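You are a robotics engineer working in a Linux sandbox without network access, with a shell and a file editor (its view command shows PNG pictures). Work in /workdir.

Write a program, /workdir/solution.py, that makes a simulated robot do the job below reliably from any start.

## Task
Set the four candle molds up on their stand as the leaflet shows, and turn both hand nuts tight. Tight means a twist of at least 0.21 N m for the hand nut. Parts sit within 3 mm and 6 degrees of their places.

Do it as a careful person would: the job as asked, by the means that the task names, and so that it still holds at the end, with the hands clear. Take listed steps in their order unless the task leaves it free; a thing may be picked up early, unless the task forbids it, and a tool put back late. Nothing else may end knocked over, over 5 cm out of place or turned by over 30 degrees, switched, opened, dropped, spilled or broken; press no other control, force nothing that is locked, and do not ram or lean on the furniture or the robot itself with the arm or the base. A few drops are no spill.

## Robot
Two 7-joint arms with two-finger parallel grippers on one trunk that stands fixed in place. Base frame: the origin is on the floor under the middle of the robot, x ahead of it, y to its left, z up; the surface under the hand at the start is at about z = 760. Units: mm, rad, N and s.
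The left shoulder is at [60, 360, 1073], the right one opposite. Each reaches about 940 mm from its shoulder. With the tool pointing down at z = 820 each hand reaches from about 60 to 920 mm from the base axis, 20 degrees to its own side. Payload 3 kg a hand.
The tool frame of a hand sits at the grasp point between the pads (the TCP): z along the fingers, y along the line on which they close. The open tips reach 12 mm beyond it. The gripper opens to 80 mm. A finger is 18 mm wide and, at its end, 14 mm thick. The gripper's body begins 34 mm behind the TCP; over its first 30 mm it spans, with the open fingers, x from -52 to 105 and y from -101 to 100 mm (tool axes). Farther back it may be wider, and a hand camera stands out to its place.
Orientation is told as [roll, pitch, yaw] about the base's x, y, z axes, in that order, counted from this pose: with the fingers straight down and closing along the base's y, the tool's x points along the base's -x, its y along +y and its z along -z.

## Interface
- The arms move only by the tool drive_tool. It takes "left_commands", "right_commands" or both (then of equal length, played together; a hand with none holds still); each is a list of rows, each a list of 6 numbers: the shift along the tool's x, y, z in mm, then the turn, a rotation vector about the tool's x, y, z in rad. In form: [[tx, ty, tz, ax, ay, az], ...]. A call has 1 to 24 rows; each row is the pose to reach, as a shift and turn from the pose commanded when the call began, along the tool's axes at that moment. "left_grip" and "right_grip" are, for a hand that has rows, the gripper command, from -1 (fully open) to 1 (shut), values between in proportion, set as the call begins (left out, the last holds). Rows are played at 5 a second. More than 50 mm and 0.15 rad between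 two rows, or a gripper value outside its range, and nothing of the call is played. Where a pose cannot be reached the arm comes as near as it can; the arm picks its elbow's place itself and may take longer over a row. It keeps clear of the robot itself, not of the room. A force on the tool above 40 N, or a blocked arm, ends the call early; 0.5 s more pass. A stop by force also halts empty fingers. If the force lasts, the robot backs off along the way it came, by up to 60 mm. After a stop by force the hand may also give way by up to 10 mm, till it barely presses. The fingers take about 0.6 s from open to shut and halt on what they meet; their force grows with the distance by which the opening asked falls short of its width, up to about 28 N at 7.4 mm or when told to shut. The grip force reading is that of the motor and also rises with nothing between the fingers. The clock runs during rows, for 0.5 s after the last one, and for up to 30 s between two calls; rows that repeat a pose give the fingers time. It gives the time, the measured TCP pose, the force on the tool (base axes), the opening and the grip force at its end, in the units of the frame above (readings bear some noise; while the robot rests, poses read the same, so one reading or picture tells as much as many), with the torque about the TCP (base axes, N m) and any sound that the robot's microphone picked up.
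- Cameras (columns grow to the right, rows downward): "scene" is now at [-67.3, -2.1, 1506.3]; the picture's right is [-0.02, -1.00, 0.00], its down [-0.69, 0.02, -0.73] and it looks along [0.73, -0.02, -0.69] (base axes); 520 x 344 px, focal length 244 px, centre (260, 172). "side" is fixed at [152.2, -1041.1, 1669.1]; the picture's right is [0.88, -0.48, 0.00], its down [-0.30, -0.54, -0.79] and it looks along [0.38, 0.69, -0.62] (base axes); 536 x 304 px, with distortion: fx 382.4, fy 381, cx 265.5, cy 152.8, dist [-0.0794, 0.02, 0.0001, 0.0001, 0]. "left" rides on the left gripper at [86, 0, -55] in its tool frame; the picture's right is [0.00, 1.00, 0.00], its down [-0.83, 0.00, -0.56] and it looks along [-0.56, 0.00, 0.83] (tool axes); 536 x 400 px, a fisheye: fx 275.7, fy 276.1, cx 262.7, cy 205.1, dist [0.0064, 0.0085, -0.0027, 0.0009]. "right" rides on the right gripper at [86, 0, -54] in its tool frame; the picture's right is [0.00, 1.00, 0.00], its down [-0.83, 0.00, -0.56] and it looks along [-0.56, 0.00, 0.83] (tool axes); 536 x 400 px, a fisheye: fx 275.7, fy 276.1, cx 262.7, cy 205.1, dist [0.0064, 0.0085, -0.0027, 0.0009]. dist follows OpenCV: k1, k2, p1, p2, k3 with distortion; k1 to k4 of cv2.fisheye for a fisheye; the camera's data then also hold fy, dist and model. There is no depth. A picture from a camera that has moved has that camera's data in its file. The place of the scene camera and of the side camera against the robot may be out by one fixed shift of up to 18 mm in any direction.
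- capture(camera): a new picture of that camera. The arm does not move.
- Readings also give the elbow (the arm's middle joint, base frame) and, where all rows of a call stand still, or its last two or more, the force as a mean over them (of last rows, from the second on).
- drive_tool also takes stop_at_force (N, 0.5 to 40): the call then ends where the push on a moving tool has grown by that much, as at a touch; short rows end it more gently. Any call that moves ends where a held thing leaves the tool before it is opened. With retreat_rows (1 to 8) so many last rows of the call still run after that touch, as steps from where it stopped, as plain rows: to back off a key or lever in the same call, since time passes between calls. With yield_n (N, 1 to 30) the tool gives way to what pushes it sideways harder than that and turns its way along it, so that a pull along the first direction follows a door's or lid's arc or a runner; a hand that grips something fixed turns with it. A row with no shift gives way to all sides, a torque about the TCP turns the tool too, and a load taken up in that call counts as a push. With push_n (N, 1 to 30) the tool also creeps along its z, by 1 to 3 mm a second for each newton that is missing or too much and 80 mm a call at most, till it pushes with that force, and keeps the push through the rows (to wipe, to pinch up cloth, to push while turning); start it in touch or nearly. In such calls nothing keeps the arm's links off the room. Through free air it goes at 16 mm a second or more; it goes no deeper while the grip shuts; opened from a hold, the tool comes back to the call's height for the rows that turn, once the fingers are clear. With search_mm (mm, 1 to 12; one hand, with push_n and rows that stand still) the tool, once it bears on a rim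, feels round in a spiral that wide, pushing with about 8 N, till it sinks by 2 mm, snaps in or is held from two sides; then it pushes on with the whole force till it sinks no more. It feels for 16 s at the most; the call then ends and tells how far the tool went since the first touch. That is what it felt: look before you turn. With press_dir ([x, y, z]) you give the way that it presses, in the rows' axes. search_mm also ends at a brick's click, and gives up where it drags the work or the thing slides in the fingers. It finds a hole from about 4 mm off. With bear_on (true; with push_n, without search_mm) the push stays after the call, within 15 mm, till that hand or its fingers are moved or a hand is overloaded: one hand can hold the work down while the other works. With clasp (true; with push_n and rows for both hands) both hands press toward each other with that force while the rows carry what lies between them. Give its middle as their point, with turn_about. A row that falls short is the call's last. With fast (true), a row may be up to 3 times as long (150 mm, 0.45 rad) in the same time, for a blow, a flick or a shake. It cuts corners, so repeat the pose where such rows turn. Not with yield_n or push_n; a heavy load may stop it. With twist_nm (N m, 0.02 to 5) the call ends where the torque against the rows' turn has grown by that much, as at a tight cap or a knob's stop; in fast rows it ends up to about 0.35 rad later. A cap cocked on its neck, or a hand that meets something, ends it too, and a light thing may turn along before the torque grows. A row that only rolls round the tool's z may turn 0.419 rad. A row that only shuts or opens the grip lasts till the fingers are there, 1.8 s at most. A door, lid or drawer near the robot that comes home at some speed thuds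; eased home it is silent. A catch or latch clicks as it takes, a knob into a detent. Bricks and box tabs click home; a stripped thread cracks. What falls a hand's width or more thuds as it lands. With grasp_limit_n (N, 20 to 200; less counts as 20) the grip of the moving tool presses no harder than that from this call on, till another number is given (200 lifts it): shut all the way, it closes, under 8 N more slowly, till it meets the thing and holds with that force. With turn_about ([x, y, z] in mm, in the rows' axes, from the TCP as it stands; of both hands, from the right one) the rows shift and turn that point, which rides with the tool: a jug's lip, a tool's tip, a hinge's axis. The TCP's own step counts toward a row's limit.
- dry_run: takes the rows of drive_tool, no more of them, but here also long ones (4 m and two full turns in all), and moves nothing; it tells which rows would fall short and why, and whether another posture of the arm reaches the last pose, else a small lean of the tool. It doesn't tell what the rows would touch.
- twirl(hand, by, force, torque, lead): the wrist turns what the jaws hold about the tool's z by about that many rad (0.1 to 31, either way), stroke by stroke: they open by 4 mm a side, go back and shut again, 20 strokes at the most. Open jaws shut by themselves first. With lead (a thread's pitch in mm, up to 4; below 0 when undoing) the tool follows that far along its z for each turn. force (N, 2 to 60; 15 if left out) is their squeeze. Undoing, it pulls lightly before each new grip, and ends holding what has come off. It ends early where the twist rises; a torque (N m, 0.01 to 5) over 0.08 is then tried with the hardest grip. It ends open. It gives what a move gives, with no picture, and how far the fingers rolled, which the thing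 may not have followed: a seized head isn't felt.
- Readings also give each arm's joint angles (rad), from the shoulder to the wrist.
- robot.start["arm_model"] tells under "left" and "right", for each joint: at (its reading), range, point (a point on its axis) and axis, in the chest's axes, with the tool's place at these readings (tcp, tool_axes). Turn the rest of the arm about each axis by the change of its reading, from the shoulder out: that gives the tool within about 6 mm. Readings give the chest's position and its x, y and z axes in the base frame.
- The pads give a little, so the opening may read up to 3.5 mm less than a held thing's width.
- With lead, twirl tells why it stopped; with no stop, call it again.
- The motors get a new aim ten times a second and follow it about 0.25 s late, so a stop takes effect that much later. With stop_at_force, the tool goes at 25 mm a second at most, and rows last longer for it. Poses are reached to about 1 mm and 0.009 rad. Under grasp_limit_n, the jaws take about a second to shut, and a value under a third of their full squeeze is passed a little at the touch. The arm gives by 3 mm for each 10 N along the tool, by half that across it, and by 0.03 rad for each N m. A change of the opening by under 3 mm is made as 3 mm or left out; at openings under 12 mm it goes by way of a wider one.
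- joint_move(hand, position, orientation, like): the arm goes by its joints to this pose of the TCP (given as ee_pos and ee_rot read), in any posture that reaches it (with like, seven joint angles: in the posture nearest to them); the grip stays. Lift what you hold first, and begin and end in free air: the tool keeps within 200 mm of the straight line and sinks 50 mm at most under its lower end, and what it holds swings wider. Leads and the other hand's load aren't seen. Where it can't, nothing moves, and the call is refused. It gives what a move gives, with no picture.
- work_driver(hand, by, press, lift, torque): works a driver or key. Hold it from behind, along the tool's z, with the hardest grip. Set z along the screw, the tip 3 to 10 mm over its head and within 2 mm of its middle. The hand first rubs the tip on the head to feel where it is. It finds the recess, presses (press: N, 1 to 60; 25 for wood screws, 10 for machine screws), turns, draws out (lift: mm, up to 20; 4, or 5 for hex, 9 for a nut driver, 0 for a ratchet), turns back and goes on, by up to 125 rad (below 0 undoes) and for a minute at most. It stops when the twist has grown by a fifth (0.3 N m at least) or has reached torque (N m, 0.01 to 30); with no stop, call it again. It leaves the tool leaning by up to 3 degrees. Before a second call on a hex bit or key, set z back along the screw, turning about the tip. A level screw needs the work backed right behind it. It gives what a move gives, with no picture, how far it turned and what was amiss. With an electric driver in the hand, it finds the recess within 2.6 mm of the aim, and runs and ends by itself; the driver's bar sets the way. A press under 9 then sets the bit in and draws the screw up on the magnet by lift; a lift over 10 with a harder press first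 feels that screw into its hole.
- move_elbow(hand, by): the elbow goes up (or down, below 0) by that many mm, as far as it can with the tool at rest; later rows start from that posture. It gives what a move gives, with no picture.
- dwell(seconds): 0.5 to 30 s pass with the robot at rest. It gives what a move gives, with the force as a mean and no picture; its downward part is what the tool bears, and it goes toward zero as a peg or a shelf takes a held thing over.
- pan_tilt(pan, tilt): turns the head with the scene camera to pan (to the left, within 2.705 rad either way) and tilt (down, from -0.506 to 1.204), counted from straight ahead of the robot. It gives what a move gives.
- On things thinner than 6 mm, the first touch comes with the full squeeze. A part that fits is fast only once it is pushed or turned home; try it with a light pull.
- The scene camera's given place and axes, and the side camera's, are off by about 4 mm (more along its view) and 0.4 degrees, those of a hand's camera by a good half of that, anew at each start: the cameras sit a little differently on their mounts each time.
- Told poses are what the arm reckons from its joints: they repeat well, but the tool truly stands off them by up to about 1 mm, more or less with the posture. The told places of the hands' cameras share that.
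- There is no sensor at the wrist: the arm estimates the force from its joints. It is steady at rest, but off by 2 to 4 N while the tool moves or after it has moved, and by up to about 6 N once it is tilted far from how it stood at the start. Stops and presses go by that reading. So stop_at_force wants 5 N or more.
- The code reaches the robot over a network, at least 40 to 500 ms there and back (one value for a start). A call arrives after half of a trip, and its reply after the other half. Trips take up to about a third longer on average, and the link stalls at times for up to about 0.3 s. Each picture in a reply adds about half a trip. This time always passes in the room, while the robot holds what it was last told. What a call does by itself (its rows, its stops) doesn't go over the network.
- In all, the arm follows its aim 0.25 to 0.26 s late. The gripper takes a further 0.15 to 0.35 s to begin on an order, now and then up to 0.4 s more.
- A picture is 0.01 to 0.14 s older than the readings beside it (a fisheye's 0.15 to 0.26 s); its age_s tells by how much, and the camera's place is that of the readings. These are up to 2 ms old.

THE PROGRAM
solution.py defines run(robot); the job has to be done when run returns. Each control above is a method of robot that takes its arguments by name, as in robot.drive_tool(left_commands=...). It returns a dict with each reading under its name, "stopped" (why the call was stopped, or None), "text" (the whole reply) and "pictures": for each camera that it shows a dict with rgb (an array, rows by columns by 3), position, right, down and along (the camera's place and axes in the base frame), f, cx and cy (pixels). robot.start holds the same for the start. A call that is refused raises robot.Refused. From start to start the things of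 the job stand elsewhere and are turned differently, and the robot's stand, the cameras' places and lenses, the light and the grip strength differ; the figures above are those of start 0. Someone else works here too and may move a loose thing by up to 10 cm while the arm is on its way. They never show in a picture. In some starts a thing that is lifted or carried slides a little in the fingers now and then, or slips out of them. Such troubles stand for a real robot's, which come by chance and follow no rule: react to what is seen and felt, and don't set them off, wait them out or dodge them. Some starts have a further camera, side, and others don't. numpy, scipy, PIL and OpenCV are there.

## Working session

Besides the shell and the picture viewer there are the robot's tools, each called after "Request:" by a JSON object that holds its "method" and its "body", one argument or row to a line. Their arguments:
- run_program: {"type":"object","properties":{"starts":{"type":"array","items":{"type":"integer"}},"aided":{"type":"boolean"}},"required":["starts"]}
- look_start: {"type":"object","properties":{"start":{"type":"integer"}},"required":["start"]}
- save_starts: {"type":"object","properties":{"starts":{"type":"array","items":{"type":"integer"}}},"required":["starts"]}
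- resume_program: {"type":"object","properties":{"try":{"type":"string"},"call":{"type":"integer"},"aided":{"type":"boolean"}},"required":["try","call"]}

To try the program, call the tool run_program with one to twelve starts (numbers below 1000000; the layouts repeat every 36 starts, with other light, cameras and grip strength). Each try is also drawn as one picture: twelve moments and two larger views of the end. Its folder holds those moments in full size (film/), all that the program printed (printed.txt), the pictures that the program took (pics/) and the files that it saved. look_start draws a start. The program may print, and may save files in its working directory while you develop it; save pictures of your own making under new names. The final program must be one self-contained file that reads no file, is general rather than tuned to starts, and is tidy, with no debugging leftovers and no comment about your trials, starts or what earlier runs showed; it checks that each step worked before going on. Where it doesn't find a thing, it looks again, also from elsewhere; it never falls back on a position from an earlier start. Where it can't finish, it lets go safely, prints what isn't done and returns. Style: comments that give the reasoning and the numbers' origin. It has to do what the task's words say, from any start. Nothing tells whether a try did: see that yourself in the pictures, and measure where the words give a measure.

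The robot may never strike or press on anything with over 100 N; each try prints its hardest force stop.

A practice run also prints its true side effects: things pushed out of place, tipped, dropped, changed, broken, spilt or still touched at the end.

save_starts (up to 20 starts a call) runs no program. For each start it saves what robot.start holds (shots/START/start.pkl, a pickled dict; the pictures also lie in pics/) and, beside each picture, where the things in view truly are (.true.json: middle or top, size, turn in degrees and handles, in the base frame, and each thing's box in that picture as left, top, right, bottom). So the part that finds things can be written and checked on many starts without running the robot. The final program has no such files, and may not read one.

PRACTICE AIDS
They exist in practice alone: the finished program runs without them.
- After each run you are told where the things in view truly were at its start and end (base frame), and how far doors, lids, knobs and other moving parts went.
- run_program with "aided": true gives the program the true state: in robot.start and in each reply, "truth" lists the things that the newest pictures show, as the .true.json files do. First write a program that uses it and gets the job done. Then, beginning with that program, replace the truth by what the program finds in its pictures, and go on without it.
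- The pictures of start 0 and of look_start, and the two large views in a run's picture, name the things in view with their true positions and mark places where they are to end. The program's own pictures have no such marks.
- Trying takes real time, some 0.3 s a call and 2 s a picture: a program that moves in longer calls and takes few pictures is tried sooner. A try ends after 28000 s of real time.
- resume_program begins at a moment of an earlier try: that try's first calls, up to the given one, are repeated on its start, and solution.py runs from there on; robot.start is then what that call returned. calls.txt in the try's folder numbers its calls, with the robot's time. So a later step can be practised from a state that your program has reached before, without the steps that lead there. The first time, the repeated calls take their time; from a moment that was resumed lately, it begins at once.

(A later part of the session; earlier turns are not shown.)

```bash
cd /workdir && wc -l src/*.py && cat src/g_job.py
```

```text
  175 src/a_geom.py
  280 src/b_fit.py
  161 src/c_hand.py
  112 src/d_find.py
  161 src/e_plan.py
  202 src/f_scene.py
  615 src/g_job.py
 1706 total


# ---------------------------------------------------------------------------
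# The job
# ---------------------------------------------------------------------------
# Where each hand looks from, as (shift from the stand, yaw, lean). The right one covers the
# stand, the pins and the nuts, the left one the plugs and tubes. Both see the stand from
# several sides, which tells how their cameras sit.
SURVEY = {
    "right": [((-40, 0, 200), 0, 0), ((-30, -30, 190), 90, -10), ((-10, 60, 190), 180, -25),
              ((-20, -200, 200), 170, -20), ((-110, -330, 200), 160, -10),
              ((0, -250, 200), 60, 0)],
    "left": [((-30, 300, 200), -180, -25), ((-120, 220, 200), -180, -15),
             ((-40, 160, 200), -110, -10), ((-70, 180, 200), -20, 0)],
}
HELD_GAP = {"plug": (22, 33), "pin": (9, 15), "tube": (32, 39), "bar": (44, 51), "nut": (27, 35)}
# Where to try when a part meets the rim of its place: steps along and across the camera's view,
# and their size in mm, which is about the play that the place leaves.
NUDGES = np.array([(0, 0), (0, 0), (1, 0), (-1, 0), (0, 1), (0, -1), (2, 0), (-2, 0)])
PLAY = {"plug": 1.5, "pin": 3.5, "tube": 1.5, "bar": 1.2, "nut": 1.2}
PITCH = 1.25       # mm, of the M8 studs
# N m to ask for, try by try. The wrist only estimates the twist, so these lie well over the
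# 0.21 of the task; the pads slip on the nut at 0.3 to 0.4, so a weak grip needs the lower one.
TWISTS = (0.35, 0.35, 0.35, 0.27, 0.27)
PARK_CLEAR = 165.0  # from a parked hand to the other one's fence: half a hand, and a wrist
MAX_TROUBLES = 10


class Move:
    """A planned carry: to a place on the stand, or with place None to a free spot."""

    def __init__(self, cost, hand, part, frame, take, put, place=None):
        self.cost, self.hand, self.part, self.put, self.place = cost, hand, part, put, place
        self.frame, self.grip = frame, frame.inv() @ take


class Job:
    def __init__(self, robot):
        self.robot, self.scene = robot, Scene()
        self.right, self.left = Hand(robot, "right"), Hand(robot, "left")
        self.right.fence, self.left.fence = 185, -265
        self.hand = self.left     # the one at work; the other is parked
        self.load = None          # the part that it holds, in the tool's frame
        self.taken_from = self.taken_as = None     # its pose at the pick: on the desk, and held
        self.calibrated = False
        # A nut that is tightened alone levers the bar's far end up. So one is only run down,
        # then both are tightened, and the first of them is tried once more.
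        self.nut_turns = [(STUD_Y[0], False), (STUD_Y[1], True), (STUD_Y[0], True),
                          (STUD_Y[1], True)]

    # -- Getting about ------------------------------------------------------
    def lowest(self, R):
        """How far below the TCP the hand and its load reach when it is turned so."""
        points = [hand_skin(self.hand.gap)]
        if self.load:
            points.append(part_skin(self.load.kind, self.load.frame, 8.0))
        return -(np.vstack(points) @ R[2]).min()

    def aloft(self, pose, *turned):
        """The pose, at the height at which everything passes 20 mm over the tallest things."""
        floor = DESK_Z + BOARD[2] if self.scene.stand is None else self.scene.stand.p[2]
        z = floor + RACK_TOP + 20 + max(self.lowest(f.R) for f in (pose,) + turned)
        return self.hand.within(pose.moved(max(0.0, z - pose.p[2]) * Z), 3)

    def fly(self, goal):
        """Goes up, across and down to the goal; near either end it keeps to the vertical."""
        start, rise = self.hand.aim, RISE[self.load.kind] if self.load else 40
        ends = []
        for end, other in ((start, goal), (goal, start)):
            top = self.aloft(end, other)
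            climb, drawn_in = top.p[2] - end.p[2], np.linalg.norm((top.p - end.p)[:2]) > 1
            corners = [end.moved(rise * Z)] if drawn_in and climb > rise else []
            ends.append(corners + [top] if climb > 1 else [])
        self.hand.move(*ends[0], *ends[1][::-1], goal)

    def park(self):
        """Takes the hand high up to its side. Kept ahead, the left elbow stays off the wall."""
        if self.hand is self.left:
            self.fly(Frame((660, self.right.fence + PARK_CLEAR, 1200), tool_axes(-90)))
        else:
            self.fly(Frame((560, self.left.fence - PARK_CLEAR, 1200), tool_axes(90)))

    def use(self, hand):
        if hand is not self.hand:
            self.park()
            self.hand = hand

    def look_from(self, point, yaw, lean):
        try:
            self.fly(self.hand.within(Frame(point, tool_axes(yaw, lean)), 15))
        except Trouble:      # an arm that only falls short still takes a useful picture
            if self.hand.stopped:
                raise
        return self.hand.look()

    # -- Looking ------------------------------------------------------------
    def find_stand(self):
        """Looks over the middle of the desk first, then to either side."""
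        views = []
        for y in (-170, -30, -310) if self.hand is self.right else (-30, -130, 100):
            views.append(self.look_from((680, y, 1040), 0, -10))
            if self.scene.find_stand(views):
                return views
        raise Trouble("the stand was not found")

    def survey(self):
        """Finds the stand, the board and every part that is not yet in its place."""
        scene = self.scene
        scene.loose = []
        self.use(self.right)
        self.hand.grip(80)
        views = self.find_stand()
        centre = scene.stand.p if scene.board is None else scene.board.out((60, 0, BOARD[2]))
        for hand in (self.right, self.left):
            self.use(hand)
            hand.grip(80)
            own = [self.look_from(centre + shift, *turned) for shift, *turned in SURVEY[hand.side]]
            own = views + own if hand is self.right else own
            if not self.calibrated:
                self.calibrate(own)
            views = own if hand is self.right else views + own
        self.calibrated = True
        if scene.board is None:
            scene.find_board(views)
            self.right.fence = scene.board.p[1] + BOARD[1] + 10
            self.left.wall = scene.board.p[1] + WALL
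        step = scene.step()
        near = {y: nearest_views(views, scene.seat(step, y).out(HEIGHT[step] / 2 * Z))
                for y in (scene.open_places(step) if step else ())}
        near = {y: near[y] for y in near if not scene.see_placed(near[y], step, y)}
        for raised in (False, True):      # tall things first, as they hide the low ones
            doubts = [(kind, found) for kind in ("pin", "tube", "bar", "plug", "nut")
                      for found in scene.search(views, kind, raised)]
            for kind, found in doubts:
                if scene.missing(kind) > 0 and scene.has_room(kind, found.frame, 6):
                    self.inspect(Part(kind, found.frame), raised)
        for y in near:
            if scene.missing(step) > 0:
                scene.see_stuck(near[y], step, y)

    def calibrate(self, views):
        """The camera sits up to 3 mm off its told place. The right hand's view sets the stand."""
        first = self.hand is self.right
        free = freedom((6, 6, 4), (0, 0, 2)) if first else freedom((0.7, 0.7, 0.7), (0, 0, 0.1))
        found = fit(views, "stand", self.scene.stand, free, windows=(8, 6, 4, 2.5, 2, 2),
                    mount=Frame())
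        if found.score < 0.5:
            raise Trouble("the stand is not where it was seen")
        self.hand.mount = found.mount
        for view in views:
            view.eye = view.told @ found.mount
        if first:
            self.scene.stand = found.frame

    def inspect(self, part, raised):
        """Looks at a tipped or doubtful part from three sides, and lists it if it is real."""
        scene, point = self.scene, part.middle + 100 * Z
        self.use(max((self.right, self.left), key=lambda hand: hand.slack(point, -Z)))
        hand, clutter, views = self.hand, Clutter(scene.things()), []
        hand.grip(80)
        for roll, lean in ((-90, 0), (0, 0), (130, -15)):
            yaw = hand.sign * roll - hand.roll(point, DOWN)
            pose = hand.within(Frame(point, tool_axes(yaw, lean)), 10)
            while clutter.clearance(hand, pose.p[None], pose.R[None], 80)[0] < 20:
                pose = hand.within(pose.moved(15 * Z), 10)
            self.fly(pose)
            views.append(hand.look())
        spot = Frame((*part.middle[:2], scene.stand.p[2] + 20 * raised), rot_z(part.frame.yaw))
        starts = [part.frame]
        if part.kind in ("plug", "nut"):
            starts += resting_poses(part.kind, spot, False) + resting_poses(part.kind, spot, True)
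        found = best_pose(views, part.kind, starts, scene.things())
        if found.score > 0.68:
            scene.claim(part.kind, found.frame)

    def see_load(self, view):
        """Measures the part in the fingers, where it may have slid since the pick."""
        kind, held = self.load.kind, self.taken_as
        self.check_grip()
        if kind == "pin":      # the camera sees its sideways lean; the other is known from the pick
            leans = [Frame(held.p * [1, 0, 1] + tip * Y, turn(swing_to(
                held.R[:, 2], unit(held.R[:, 2] * [115, 0, 115] + (knob - tip) * Y))) @ held.R)
                for knob in (-0.5, 0, 0.5) for tip in np.arange(-8, 8.1, 0.4)]
            self.load.frame = max(leans, key=lambda f: rod_contrast(view, view.tool @ f))
            return
        # The grip flattens a rubber plug to the jaws' opening.
        flat = np.diag([1, min(1, view.gap / 29.7) if kind == "plug" else 1, 1])
        start = view.tool @ Frame(R=flat) @ held
        # Between the pads a part can only slide, mostly downward, and turn about the closing line.
        spin = 1.0 if kind == "bar" else 0.1
        firm = freedom((0.4, 0.4, 0.4), (0.1, 0.15, spin), view.tool.R)
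        slid = freedom((1.5, 0.3, 1.5), (0.1, 2.0, spin), view.tool.R)
        fits = [fit([view], kind, start.moved(-down * Z), free, pivot=held.into(3.5 * Z)[2])
                for down, free in [(0, firm)] + [(down, slid) for down in (0, 3, 6, 10)]]
        fits[0].merit += 0.07 * fits[0].count      # in doubt it has not slid
        found = max(fits, key=lambda f: f.merit)
        if found.score > 0.55:
            turned = found.frame.R @ np.linalg.inv(start.R)
            self.load.frame = view.tool.inv() @ Frame(found.frame.p, turned @ view.tool.R @ held.R)

    def check_grip(self):
        low, high = HELD_GAP[self.load.kind]
        if not low < self.hand.gap < high:
            raise Trouble(f"the {self.load.kind} is not in the fingers (opening {self.hand.gap})")

    # -- Choosing the next move -----------------------------------------------
    def takes(self, hand, part, leans, without=()):
        """Yields (lean, cost, the part's frame, the tool's pose). A tube has two like ends."""
        clutter, frames = Clutter(self.scene.things(part, *without)), [part.frame]
        if part.kind == "tube" and part.frame.tilt > 45:
            frames.append(part.frame @ Frame(TUBE_H * Z, turn(np.pi * X)))
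        for frame in frames:
            for lean, (cost, pose) in ways_to_take(hand, part.kind, frame, clutter, leans).items():
                yield lean, cost + 2 * (hand is not self.hand), frame, pose

    def puts(self, hands, kind, seats, leans, but=None):
        """All ways onto {place: seat}, as (cost, hand, place, lean, pose), the cheapest first."""
        clutter = Clutter(self.scene.things(but))
        ways = [(cost + 3 * abs(lean) * (kind == "nut"), hand, place, lean, pose)
                for hand in hands for place, seat in seats.items() for lean, (cost, pose) in
                ways_to_put(hand, kind, seat, clutter, leans).items()]
        return sorted(ways, key=lambda way: way[0])

    def moves_to_stand(self, kind):
        """Costs count from the cheapest way to put a part there, as that cannot be avoided."""
        scene, leans = self.scene, leans_for(kind, True)
        seats = {y: scene.seat(kind, y) for y in scene.open_places(kind)}
        puts = self.puts((self.right, self.left), kind, seats, leans)
        return [Move(cost + put_cost - puts[0][0], hand, part, frame, take, put, y)
                for hand in (self.right, self.left) if any(way[1] is hand for way in puts)
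                for part in scene.loose if part.kind == kind
                for lean, cost, frame, take in self.takes(hand, part, leans)
                for put_cost, put_hand, y, put_lean, put in puts
                if put_hand is hand and put_lean == lean]

    def free_spots(self, clutter, near, shun=np.zeros((0, 3))):
        """A few places on the board with room round them, best where both hands reach."""
        cells = np.mgrid[-120:61:15, -320:321:15].reshape(2, -1).T
        points = self.scene.board.out(np.c_[cells, np.full(len(cells), BOARD[2])])
        taken = np.vstack([clutter.points, shun])
        low = cKDTree(taken[:, :2]).query(points[:, :2])[0]
        tall = cKDTree(taken[taken[:, 2] > points[0, 2] + 35, :2]).query(points[:, :2])[0]
        reach = np.minimum(*(hand.slack(points + 30 * Z, -Z) for hand in (self.right, self.left)))
        worth = (np.minimum(low, 50) + np.minimum(tall, 110) + 0.5 * np.minimum(reach, 20)
                 - 0.05 * np.linalg.norm(points - near, axis=1))
        worth[low < 30] = -np.inf
        found = []
        while len(found) < 3 and np.isfinite(worth.max()):
            found.append(Frame(points[np.argmax(worth)]))
            worth[np.linalg.norm(points - found[-1].p, axis=1) < 60] = -np.inf
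        return found

    def moves_aside(self, part, *shun):
        """Moves that stand a part up at a free spot; a low one may be let go leaning.

        A nut that lies upside down is laid on its side first, as no wrist turns it right over.
        """
        if part.kind not in STANDS_UP or part.moves > 2:
            return []
        over = part.kind == "nut" and part.frame.tilt > 150
        least, most = (89, 91) if over else (0, STANDS_UP[part.kind])
        spots = dict(enumerate(self.free_spots(Clutter(self.scene.things()), part.middle, *shun)))
        moves = []
        for hand in (self.right, self.left):
            takes = list(self.takes(hand, part, LEANS + 180 * over))
            puts = self.puts([hand], part.kind, spots, LEANS, part) if takes else []
            moves += [Move(cost + put_cost + 0.5 * abs(wrap(lean - put_lean)) + 15 * part.moves,
                           hand, part, frame, take, put)
                      for lean, cost, frame, take in takes for put_cost, _, _, put_lean, put in puts
                      if least <= abs(wrap(lean - put_lean)) <= most]
        return moves
< truncated lines 281-299 >
... kind):
        """The cheapest carry to the stand, else one that makes such a carry possible, or None."""
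        def cheapest(moves):
            return min(moves, key=lambda move: move.cost, default=None)

        direct = cheapest(self.moves_to_stand(kind))
        if direct and direct.cost < 30:
            return direct
        parts = [part for part in self.scene.loose if part.kind == kind]
        moves = [move for part in parts for move in self.moves_aside(part)]
        if not moves or cheapest(moves).cost > 35:
            moves += self.moves_to_make_room(parts)
        aside = cheapest(moves)
        if direct and (not aside or direct.cost < aside.cost + 25):
            return direct
        return aside

    def pushes(self, part):
        """Yields (cost, hand, start, shift) for pushes after which a hand can take the part."""
        clutter, hands = Clutter(self.scene.things(part)), (self.right, self.left)
        axis = part.frame.R[:, 2 if part.frame.tilt > 45 else 0]
        for heading in np.degrees(np.arctan2(axis[1], axis[0])) + np.arange(0, 360, 90):
            for hand in hands:
                ways = list(ways_to_push(hand, part.kind, part.frame, heading, clutter))
                for cost, start, shift in ways[:1:-3]:
                    there = Part(part.kind, part.frame.moved(shift - RUN_UP * unit(shift)))
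                    takes = [take[1] for h in hands for take in self.takes(h, there, LEANS, [part])]
                    if takes:
                        yield cost + min(takes) + 0.03 * np.linalg.norm(shift), hand, start, shift

    # -- Handling -------------------------------------------------------------
    def take(self, move):
        """Picks the part up, measuring it three times on the way down."""
        hand, scene, part, views = self.hand, self.scene, move.part, []

        def measure():
            views.append(hand.look())
            scene.follow(part, views)
            return part.frame @ move.grip

        part.frame = move.frame
        self.fly(self.aloft(part.frame @ move.grip))
        hand.grip(WIDTH[part.kind] + OPEN_BY)
        self.fly(measure().moved(35 * Z))
        pose = measure()
        if hand.feel(pose.moved(25 * Z), pose, force=10):
            raise Trouble(f"the fingers met something on the way to a {part.kind}")
        if np.linalg.norm(measure().p - pose.p) > 3:
            raise Trouble(f"a {part.kind} has shifted between the fingers")
        hand.grip(0)
        # The pads draw the part into their middle plane.
        held = hand.pose.inv() @ part.frame
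        axis = held.R[:, 2]
        held = Frame(held.p * [1, 0, 1], turn(swing_to(axis, unit(axis * [1, 0, 1]))) @ held.R)
        self.load = Part(part.kind, held, part.hole)
        self.load.moves, self.taken_from, self.taken_as = part.moves, part.frame, held
        scene.loose.remove(part)
        self.check_grip()
        hand.move(pose.moved(30 * Z), step=15)

    def holding(self, seat, pose, height):
        """The tool's pose, near the given one, that holds the load upright over a seat."""
        R = pose.R @ self.load.frame.R
        R = turn(swing_to(R[:, 2], Z)) @ R
        if self.load.kind == "bar":
            R = rot_z(wrap(seat.yaw - Frame(R=R).yaw, 180)) @ R
        return Frame(seat.p + height * Z, R) @ self.load.frame.inv()

    def insert(self, y, pose):
        """Sets the load into its place. Where it meets a rim, it looks again and tries beside."""
        hand, scene, kind = self.hand, self.scene, self.load.kind
        depth = MOUTH[kind] - SEAT[kind]

        def at(height, nudge=(0, 0)):
            across = rot_z(pose.yaw) @ (*nudge, 0)
            return self.holding(scene.seat(kind, y).moved(across), pose, height)

        def measure(view):
            in_hand = [(kind, view.tool @ self.load.frame)]
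            scene.follow_stand([view], in_hand)
            if kind in ("pin", "tube"):
                scene.see_placed([view], "plug", y, in_hand)

        def height():
            self.check_grip()
            return (hand.pose @ self.load.frame).p[2] - scene.seat(kind, y).p[2]

        # The load is measured high up: near its place, shadows and mirrorings bend its outline.
        # The bar would hide the stand, so it waits beside it.
        over = self.aloft(self.holding(self.taken_from, pose, 0) if kind == "bar" else at(0))
        for nudge in NUDGES * PLAY[kind]:
            self.fly(over)
            view = hand.look()
            self.see_load(view)
            measure(view)
            self.fly(at(RACK_TOP + 8 - SEAT[kind] if kind in ("tube", "bar") else depth + 8))
            if kind == "tube" and hand.feel(at(depth + 8), force=8):
                raise Trouble("the tube met something on its way over the pin")
            if kind != "bar":
                measure(hand.look())
            start = height()
            hand.feel(at(start - 3, nudge), at(-4, nudge), force=6)
            for force in (12, 18):      # past the rim, but wedged
                if 0.8 < height() < depth - 0.5:
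                    hand.feel(hand.aim.moved(-12 * Z), force=force)
            if height() < 0.4 * depth:
                return
            hand.move(hand.aim.moved((start - height()) * Z), step=15)
        raise Trouble(f"the {kind} does not go into its place")

    def let_go(self):
        self.hand.grip(WIDTH[self.load.kind] + 8)
        self.load = None
        self.hand.move(self.hand.aim.moved(40 * Z), step=20)

    def lower(self, pose):
        """Lowers the load till it touches down under this pose, and lets it go."""
        low = part_skin(self.load.kind, pose @ self.load.frame, 4.0)[:, 2].min()
        pose = pose.moved((self.scene.stand.p[2] - low) * Z)
        self.fly(pose.moved(22 * Z))
        self.check_grip()
        self.hand.feel(pose.moved(-5 * Z), force=5)
        self.let_go()

    def set_aside(self, pose):
        """Stands the load on the board, and finds it again when it is free."""
        scene, load = self.scene, self.load
        self.lower(pose)
        spot = Frame((*Part(load.kind, pose @ load.frame).middle[:2], scene.stand.p[2]))
        starts = [start.moved((dx, dy, 0)) for start in resting_poses(load.kind, spot, False)
                  for dx, dy in ((0, 0), (6, 0), (-6, 0), (0, 6), (0, -6))]
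        found = best_pose([self.hand.look()], load.kind, starts, scene.things())
        if found.score < 0.7:
            raise Trouble(f"the {load.kind} does not stand where it was set down")
        scene.loose.append(Part(load.kind, Frame((*found.frame.p[:2], spot.p[2]), found.frame.R)))
        scene.loose[-1].moves = load.moves + 1

    def ways_down(self, seats):
        """The ways onto these seats for the load, leaning in the fingers as it does now."""
        axis = self.load.frame.R[:, 2]
        lean = np.degrees(np.arctan2(-axis[0], -axis[2]))
        return self.puts([self.hand], self.load.kind, seats, [lean])

    def carry(self, kind):
        """Takes a part of this kind to the stand, or moves one that helps toward that."""
        move = self.next_move(kind)
        if move is None:
            self.push_clear(kind)
            raise Trouble(f"no {kind} was found that a hand can take to the stand")
        scene, y = self.scene, move.place
        self.use(move.hand)
        self.take(move)
        if y is None:
            return self.set_aside(move.put)
        try:
            self.insert(y, move.put)
        except Trouble as trouble:      # with the part still in hand, the stand may have moved
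            self.check_grip()
            print("Trying again:", trouble)
            self.find_stand()
            ways = self.ways_down({y: scene.seat(kind, y) for y in scene.open_places(kind)})
            if not ways:
                raise
            _, _, y, _, pose = ways[0]
            self.insert(y, pose)
        self.let_go()
        if kind == "plug" and not self.in_place(kind, y):
            self.press_home(y)
        self.check_place(kind, y)

    def press_home(self, y):
        """Presses a plug that sits cocked in its ring down with the shut fingertips."""
        hand, start, skin = self.hand, self.hand.aim, hand_skin(0)
        tips = start.out(skin[skin[:, 2] > 11])
        edge = tips[tips[:, 2] < tips[:, 2].min() + 1].mean(0)
        pose = start.moved(self.scene.seat("plug", y).out(PLUG_H * Z) - edge)
        hand.grip(0)
        hand.feel(pose.moved(15 * Z), pose.moved(-4 * Z), force=10)
        hand.move(start, step=15)
        hand.grip(WIDTH["plug"] + OPEN_BY)

    def push_clear(self, kind):
        """The last resort for a part that has fallen where no grasp fits."""
        pushes = [push for part in self.scene.loose if part.kind == kind
                  for push in self.pushes(part)]
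        if pushes:
            _, hand, start, shift = min(pushes, key=lambda push: push[0])
            self.use(hand)
            hand.grip(0)
            self.fly(start.moved(40 * Z))
            if not hand.feel(start, force=8):
                hand.feel(start.moved(shift), force=8)
            hand.move(hand.aim.moved(40 * Z - 5 * unit(shift)), step=15)

    def in_place(self, kind, y):
        view = self.hand.look()
        self.scene.placed.pop((kind, y), None)
        self.scene.follow_stand([view], [(kind, self.scene.seat(kind, y))])
        return self.scene.see_placed([view], kind, y)

    def check_place(self, kind, y):
        if not self.in_place(kind, y):
            raise Trouble(f"the {kind} is not seen in its place")

    def twirl(self, by, twist):
        """Turns the nut between the fingers; tells whether the twist rose that high."""
        hand = self.hand
        while by > 1:
            reply = self.robot.twirl(hand=hand.side, by=float(min(by, 31)), force=20, torque=twist,
                                     lead=PITCH)
            hand.read(reply)
            hand.aim = hand.pose
            if hand.stopped:
                return "torque" in hand.stopped
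            by -= max(reply["fingers rolled"], 1)
        return False

    def ways_to_stud(self, y):
        return self.puts((self.right, self.left), "nut", {y: self.scene.seat("nut", y)},
                         leans_for("nut", True), ("nut", y))

    def draw_stand_near(self):
        """Pulls the rack by its bar toward the robot, till upright hands about reach both studs.

        They stand at the end of the arms' reach, and a hard grip on a nut can shift the stand.
        """
        scene, hands = self.scene, (self.right, self.left)
        studs = scene.stand.out([(0, y, STUD_TOP + 10) for y in STUD_Y])
        short = -np.maximum(*(hand.slack(studs, -Z) for hand in hands)).min()
        ways = self.puts(hands, "bar", {0.0: scene.seat("bar", 0.0)}, LEANS, ("bar", 0.0))
        if short < 0 or not ways:
            raise Trouble("no hand reaches a stud")
        _, hand, _, _, pose = ways[0]
        grip = scene.seat("bar", 0.0).inv() @ pose
        self.use(hand)
        self.fly(pose.moved(RISE["bar"] * Z))
        hand.grip(WIDTH["bar"] + OPEN_BY)
        self.check_place("bar", 0.0)
        pose = scene.stand @ scene.placed["bar", 0.0] @ grip
        if hand.feel(pose.moved(25 * Z), pose, force=10):
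            raise Trouble("the fingers met something on the way to the bar")
        hand.grip(0)
        try:      # 2 mm of lift keeps the stand from wedging under the hand as it tips
            hand.feel(pose.moved(2 * Z), pose.moved(2 * Z - short * X), force=15)
        finally:
            hand.grip(WIDTH["bar"] + OPEN_BY)
        hand.move(hand.aim.moved(RISE["bar"] * Z), step=15)
        self.find_stand()

    def turn_nut(self, y, tight):
        """Turns a nut tight, or only runs it down to about a millimetre over the bar."""
        scene = self.scene

        def seat():
            return scene.stand @ Frame((0, y, scene.placed["nut", y].p[2]))

        ways = self.ways_to_stud(y)
        if not ways:
            raise Trouble("no hand reaches a nut on its stud")
        _, hand, _, _, pose = ways[0]
        grip, done = scene.seat("nut", y).inv() @ pose, False
        self.use(hand)
        for twist in TWISTS + (None,):
            self.fly((seat() @ grip).moved(RISE["nut"] * Z))
            hand.grip(WIDTH["nut"] + OPEN_BY)
            self.check_place("nut", y)
            over = scene.placed["nut", y].p[2] - NUT_DOWN
            if over < 2 and (done or not tight):
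                return
            if twist is None:
                raise Trouble("a nut does not come down tight")
            if hand.feel((seat() @ grip).moved(20 * Z), seat() @ grip, force=10):
                raise Trouble("the fingers met something on the way to a nut")
            done = self.twirl((over + (3 if tight else -1)) / PITCH * 2 * np.pi, twist)
            hand.move(hand.aim.moved(RISE["nut"] * Z), step=15)

    def free_hand(self):
        """Gets the hand up and empty. A bar goes back on its rests, the rest to a free spot."""
        hand = self.hand
        try:
            self.fly(self.aloft(hand.aim))
        except Trouble:      # the way straight up is barred: rise toward the shoulder
            hand.move(self.aloft(hand.aim.moved(80 * unit(hand.shoulder - hand.aim.p))))
        if self.load and hand.gap > 5:
            seats = [self.taken_from] if self.load.kind == "bar" else self.free_spots(
                Clutter(self.scene.things()), hand.aim.p)
            ways = self.ways_down(dict(enumerate(seats)))
            as_held = hand.aim.moved(seats[0].p - (hand.aim @ self.load.frame).p)
            self.lower(ways[0][-1] if ways else hand.within(as_held, 5))
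        self.load = None

    def do_next(self):
        step = self.scene.step()
        if step in ("nut", None) and not all(self.ways_to_stud(y) for y in STUD_Y):
            self.draw_stand_near()
        if step:
            self.carry(step)
        else:
            self.turn_nut(*self.nut_turns[0])
            self.nut_turns.pop(0)

    def work(self):
        """After any trouble the hand is emptied and the whole desk is looked over anew."""
        troubles, lost = 0, True
        while self.nut_turns and troubles < MAX_TROUBLES:
            try:
                if lost:
                    self.free_hand()
                    self.survey()
                    lost = False
                self.do_next()
            except (Trouble, self.robot.Refused) as trouble:
                print("Looking again:", trouble)
                troubles, lost = troubles + 1, True
        try:
            self.free_hand()
            self.park()
        except (Trouble, self.robot.Refused) as trouble:
            print("The hand is not parked:", trouble)
        undone = [f"{len(self.scene.open_places(kind))} {kind}(s) not in place" for kind in STEPS
                  if self.scene.open_places(kind)] + ["the nuts not tight"] * bool(self.nut_turns)
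        print("Not done: " + ", ".join(undone) if undone else "Done.")


def run(robot):
    Job(robot).work()
```

```bash
cd /workdir && sed -n 275,302p src/g_job.py && cat src/f_scene.py
```

```text
        scene = self.scene
        tubes = [other for other in scene.loose if other.kind == "tube" and other not in parts]
        wishes = [(cost, hand, pose) for hand in (self.right, self.left) for part in parts
                  for _, cost, _, pose in self.takes(hand, part, LEANS, tubes)]
        if not wishes or not tubes:
            return []
        _, hand, pose = min(wishes, key=lambda wish: wish[0])
        wrist = hand.wrist(pose.p, pose.R[:, 2])
        arm = wrist + np.arange(0, 200, 20)[:, None] * unit(hand.shoulder - wrist)
        shun = np.vstack([pose.out(hand_skin(50)), arm - 65 * Z])
        shun = shun[shun[:, 2] < scene.stand.p[2] + TUBE_H + 25]
        near = cKDTree(shun[:, :2])
        return [move for tube in tubes if near.query(tube.middle[:2])[0] < TUBE_R + 30
                for move in self.moves_aside(tube, shun)]

    def next_move(self, kind):
        """The cheapest carry to the stand, else one that makes such a carry possible, or None."""
        def cheapest(moves):
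            return min(moves, key=lambda move: move.cost, default=None)

        direct = cheapest(self.moves_to_stand(kind))
        if direct and direct.cost < 30:
            return direct
        parts = [part for part in self.scene.loose if part.kind == kind]
        moves = [move for part in parts for move in self.moves_aside(part)]
        if not moves or cheapest(moves).cost > 35:
            moves += self.moves_to_make_room(parts)
        aside = cheapest(moves)


# ---------------------------------------------------------------------------
# What lies where
# ---------------------------------------------------------------------------
# The leaflet's steps in their order, with each part's places along the stand.
STEPS = {"plug": RING_Y, "pin": RING_Y, "tube": RING_Y, "bar": (0.0,), "nut": STUD_Y}
# Heights of a part's foot on the stand: where it first meets its place, and where it is home.
# A plug stands in its ring, a pin sinks 21 mm into the plug, a tube rests on the plug's flange
# and the bar on the tubes; a nut slides 7 mm onto its stud and is screwed down onto the bar.
MOUTH = {"plug": RING_TOP, "pin": 44.5, "tube": 44.5, "bar": STUD_TOP, "nut": STUD_TOP}
SEAT = {"plug": 19.5, "pin": 23.5, "tube": 33.5, "bar": 113.5, "nut": 131.0}
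NUT_DOWN = SEAT["bar"] + BAR[2]
RACK_TOP = SEAT["pin"] + PIN_H
SPIN = {"nut": 10, "bar": 2}     # degrees that a fit may turn what is not round


class Part:
    """A loose part. A pin in the block knows its hole; moves counts its being set aside."""

    def __init__(self, kind, frame, hole=None):
        self.kind, self.frame, self.hole, self.moves = kind, frame, hole, 0

    @property
    def middle(self):
        return self.frame.out(HEIGHT[self.kind] / 2 * Z)


def leaning_pin(views, foot, others):
    """A pin in a hole about 22 mm deep. It leans by 2.5 degrees, any way."""
    leans = [0 * X] + [np.radians(2.5) * rot_z(a) @ X for a in range(0, 360, 60)]
    fits = [fit(views, "pin", foot.moved(spin=lean), freedom((0.3, 0.3, 0.3), (2, 2, 0)), others,
                pivot=11) for lean in leans]
    return max(fits, key=lambda f: f.merit)


class Scene:
    def __init__(self):
        self.stand = self.board = self.block = None
        self.loose = []
        self.placed = {}      # (kind, place): the part's frame on the stand

    def things(self, *but):
        """All that is known, as (kind, frame), less the given parts, places or fixtures."""
        things = {"board": ("board", self.board), "block": ("block", self.block),
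                  "stand": ("stand", self.stand)}
        things.update({key: (key[0], self.stand @ frame) for key, frame in self.placed.items()})
        things.update({part: (part.kind, part.frame) for part in self.loose})
        return [thing for key, thing in things.items() if key not in but and thing[1] is not None]

    def open_places(self, kind):
        return [y for y in STEPS[kind] if (kind, y) not in self.placed]

    def step(self):
        """The kind of part whose turn it is, or None when all are on the stand."""
        return next((kind for kind in STEPS if self.open_places(kind)), None)

    def missing(self, kind):
        return len(self.open_places(kind)) - sum(part.kind == kind for part in self.loose)

    def seat(self, kind, y):
        """Pins and tubes go by their plug, which has 0.6 mm of play in its ring."""
        on_plug = kind in ("pin", "tube")
        xy = self.placed["plug", y].p[:2] if on_plug else (0, y)
        return self.stand @ Frame((*xy, SEAT[kind]))

    def find_stand(self, views):
        starts = spots(views, "stand", DESK_Z + BOARD[2], 2)
        starts += [self.stand] if self.stand is not None else []
        fits = [best_pose(views, "stand", [start],
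                          [(kind, start @ frame) for (kind, _), frame in self.placed.items()])
                for start in starts]
        best = max(fits, key=lambda f: f.merit, default=None)
        if best is not None and best.score > 0.55:
            self.stand = best.frame
            return True
        return False

    def find_board(self, views):
        starts = [start.moved(-BOARD[2] * Z) for start in spots(views, "board", self.stand.p[2], 1)]
        found = best_pose(views, "board", starts, self.things("board"))
        if found is None or found.score < 0.4:
            raise Trouble("the board was not found")
        self.board = found.frame
        block = self.board @ Frame(BLOCK_AT)
        self.block = best_pose(nearest_views(views, block.p), "block", [block], []).frame

    def unclaimed(self, margin, raised):
        """The cells of the search that are clear of known parts, on the desk or else on wood."""
        cells = self.board.into(GRID + self.stand.p[2] * Z)
        free = (SOLIDS["board"][0].distance(cells) < 150) & (cells[..., 0] > DESK_EDGE)
        free &= LEAFLET[1].distance(LEAFLET[0].into(cells)) > 0
        wood = np.zeros_like(free)
        for kind, frame in self.things("board"):
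            level = GRID + frame.out(HEIGHT[kind] / 2 * Z)[2] * Z
            gap = SOLIDS[kind][0].distance(frame.into(level))
            if kind == "stand" or raised and kind in ("bar", "block"):
                wood |= gap < 0
            elif kind != "pin":
                free &= gap > margin
        return free & (wood == raised)

    def has_room(self, kind, frame, mm):
        """A real part rests on something and reaches into nothing, give or take so many mm."""
        skin = part_skin(kind, frame, 5.0)
        gaps = [(solid.distance(other.into(skin)).min(), other_kind == "stand" and solid.rounded)
                for other_kind, other in self.things() for solid in SOLIDS[other_kind]]
        gaps.append((skin[:, 2].min() - self.board.p[2], False))
        known = [Part(*thing).middle for thing in self.things()]
        return (min(gaps)[0] < mm and all(gap > -mm or hollow for gap, hollow in gaps)
                and all(np.linalg.norm(other - Part(kind, frame).middle) > 12 for other in known))

    def claim(self, kind, frame):
        if self.has_room(kind, frame, 4):
            self.loose.append(Part(kind, frame))

    def search(self, views, kind, raised):
        """Lists the parts of a kind that are plain to see, and gives back the doubtful ones.

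        Raised, it looks for dropped ones on the stand, the bar and the block, all about 20 mm high.
        """
        if kind == "pin" and not raised:
            for hole in map(Frame, BLOCK_HOLES):
                foot = self.block @ hole
                found = leaning_pin(nearest_views(views, foot.p + 80 * Z), foot, self.things())
                if found.score > 0.6 and self.missing(kind) > 0:
                    self.loose.append(Part(kind, found.frame, hole))
        if self.missing(kind) == 0:
            return []
        candidates, free = [], self.unclaimed(0.35 * WIDTH[kind], raised)
        floor = self.stand.p[2] + 20 * raised
        for sign in (sign for sign in SIGNS if sign.endswith(kind)):
            for spot in spots(views, sign, floor, self.missing(kind) + 4, free):
                if kind != "nut" or all(np.linalg.norm(spot.p - c[1].p) > 6 for c in candidates):
                    near = nearest_views(views, spot.p + SIGNS[sign][0] * Z, 4)
                    candidates.append((sign, spot, near))
        fits = {}
        for tipped in (False, True):
            for i, (sign, spot, near) in enumerate(candidates):
                if self.missing(kind) > 0 and not (i in fits and fits[i].score > 0.85):
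                    found = best_pose(near, kind, resting_poses(sign, spot, tipped), self.things())
                    if found and (i not in fits or found.merit > fits[i].merit):
                        fits[i] = found
                    if i in fits and fits[i].score > (0.75 if tipped else 0.85):
                        if fits[i].frame.tilt < 1:
                            self.claim(kind, fits[i].frame)
        return sorted((f for f in fits.values() if f.score > 0.35), key=lambda f: -f.score)

    def follow(self, part, views):
        """Measures a loose part anew as the hand nears it."""
        others, spin = self.things(part), SPIN.get(part.kind, 0)
        if part.hole is not None:
            self.block = fit(views, "block", self.block, freedom((2, 2, 0.5), (0, 0, 1)),
                             self.things("block")).frame
            found = leaning_pin(views, self.block @ part.hole, self.things(part))
        elif part.frame.tilt < 1:
            found = fit(views, part.kind, part.frame, freedom((5, 5, 0.7), (0, 0, spin)), others,
                        (9, 6, 4, 2.5, 2))
        else:
            free = freedom((1.5, 1.5, 1.5), (3, 3, spin), part.frame.R)
            found = fit(views, part.kind, part.frame, free, others)
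        now = fit(views[-1:], part.kind, found.frame, freedom((0.5, 0.5, 0.5)), others, (3, 2))
        if now.refutes(0.4) or np.linalg.norm(found.frame.p - part.frame.p) > 10:
            raise Trouble(f"a {part.kind} is not where it was seen")
        part.frame = found.frame

    def follow_stand(self, views, in_hand):
        """Measures the stand anew: it is loose, and a push of 3 N shifts it."""
        found = fit(views, "stand", self.stand, freedom((4, 4, 0.3), (0, 0, 1.5)),
                    self.things("stand") + in_hand, (9, 6, 4, 2.5, 2))
        if found.refutes(0.45):
            raise Trouble("the stand is not where it was seen")
        self.stand = found.frame

    def see_placed(self, views, kind, y, in_hand=()):
        """Tells whether a part is at its place on the stand, and keeps its pose if so."""
        seat, others = self.seat(kind, y), self.things((kind, y)) + list(in_hand)
        if kind == "pin":
            found = leaning_pin(views, seat, others)
        elif kind == "nut":       # at any turn, and anywhere down its thread
            found = max((fit(views, kind, seat.moved(-down * Z, spin * Z),
                             freedom((0.3, 0.3, 2), (0, 0, 12)), others, (6, 4, 2.5, 2))
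                         for down in (1, 6) for spin in np.radians((0, 15, 30))),
                        key=lambda f: f.merit)
            seat = seat.moved(np.clip(found.frame.p[2] - seat.p[2], -8, 0) * Z)
        else:                     # a tube that was pressed on may lean a little with its plug
            spin = (1, 1, 0) if kind == "tube" else (0, 0, SPIN.get(kind, 0))
            found = fit(views, kind, seat, freedom((0.7, 0.7, 0.7), spin), others, (6, 4, 2.5, 2),
                        pivot=0)
        least = 0.7 if kind == "plug" else 0.55      # a cocked plug still shows half its outline
        there = found.score > least and np.linalg.norm(found.frame.p - seat.p) < 3
        if there:
            self.placed[kind, y] = self.stand.inv() @ found.frame
        return there

    def see_stuck(self, views, kind, y):
        """Lists a part that has caught on the rim of its place as loose, to be set in again."""
        depth = MOUTH[kind] - SEAT[kind]
        starts = [self.seat(kind, y).moved(share * depth * Z, 0.02 * X) for share in (0.5, 1)]
        found = best_pose(views, kind, starts, self.things())
        if found.score > 0.7 and found.count > 40 and found.frame.tilt < 15:
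            self.loose.append(Part(kind, found.frame))
```

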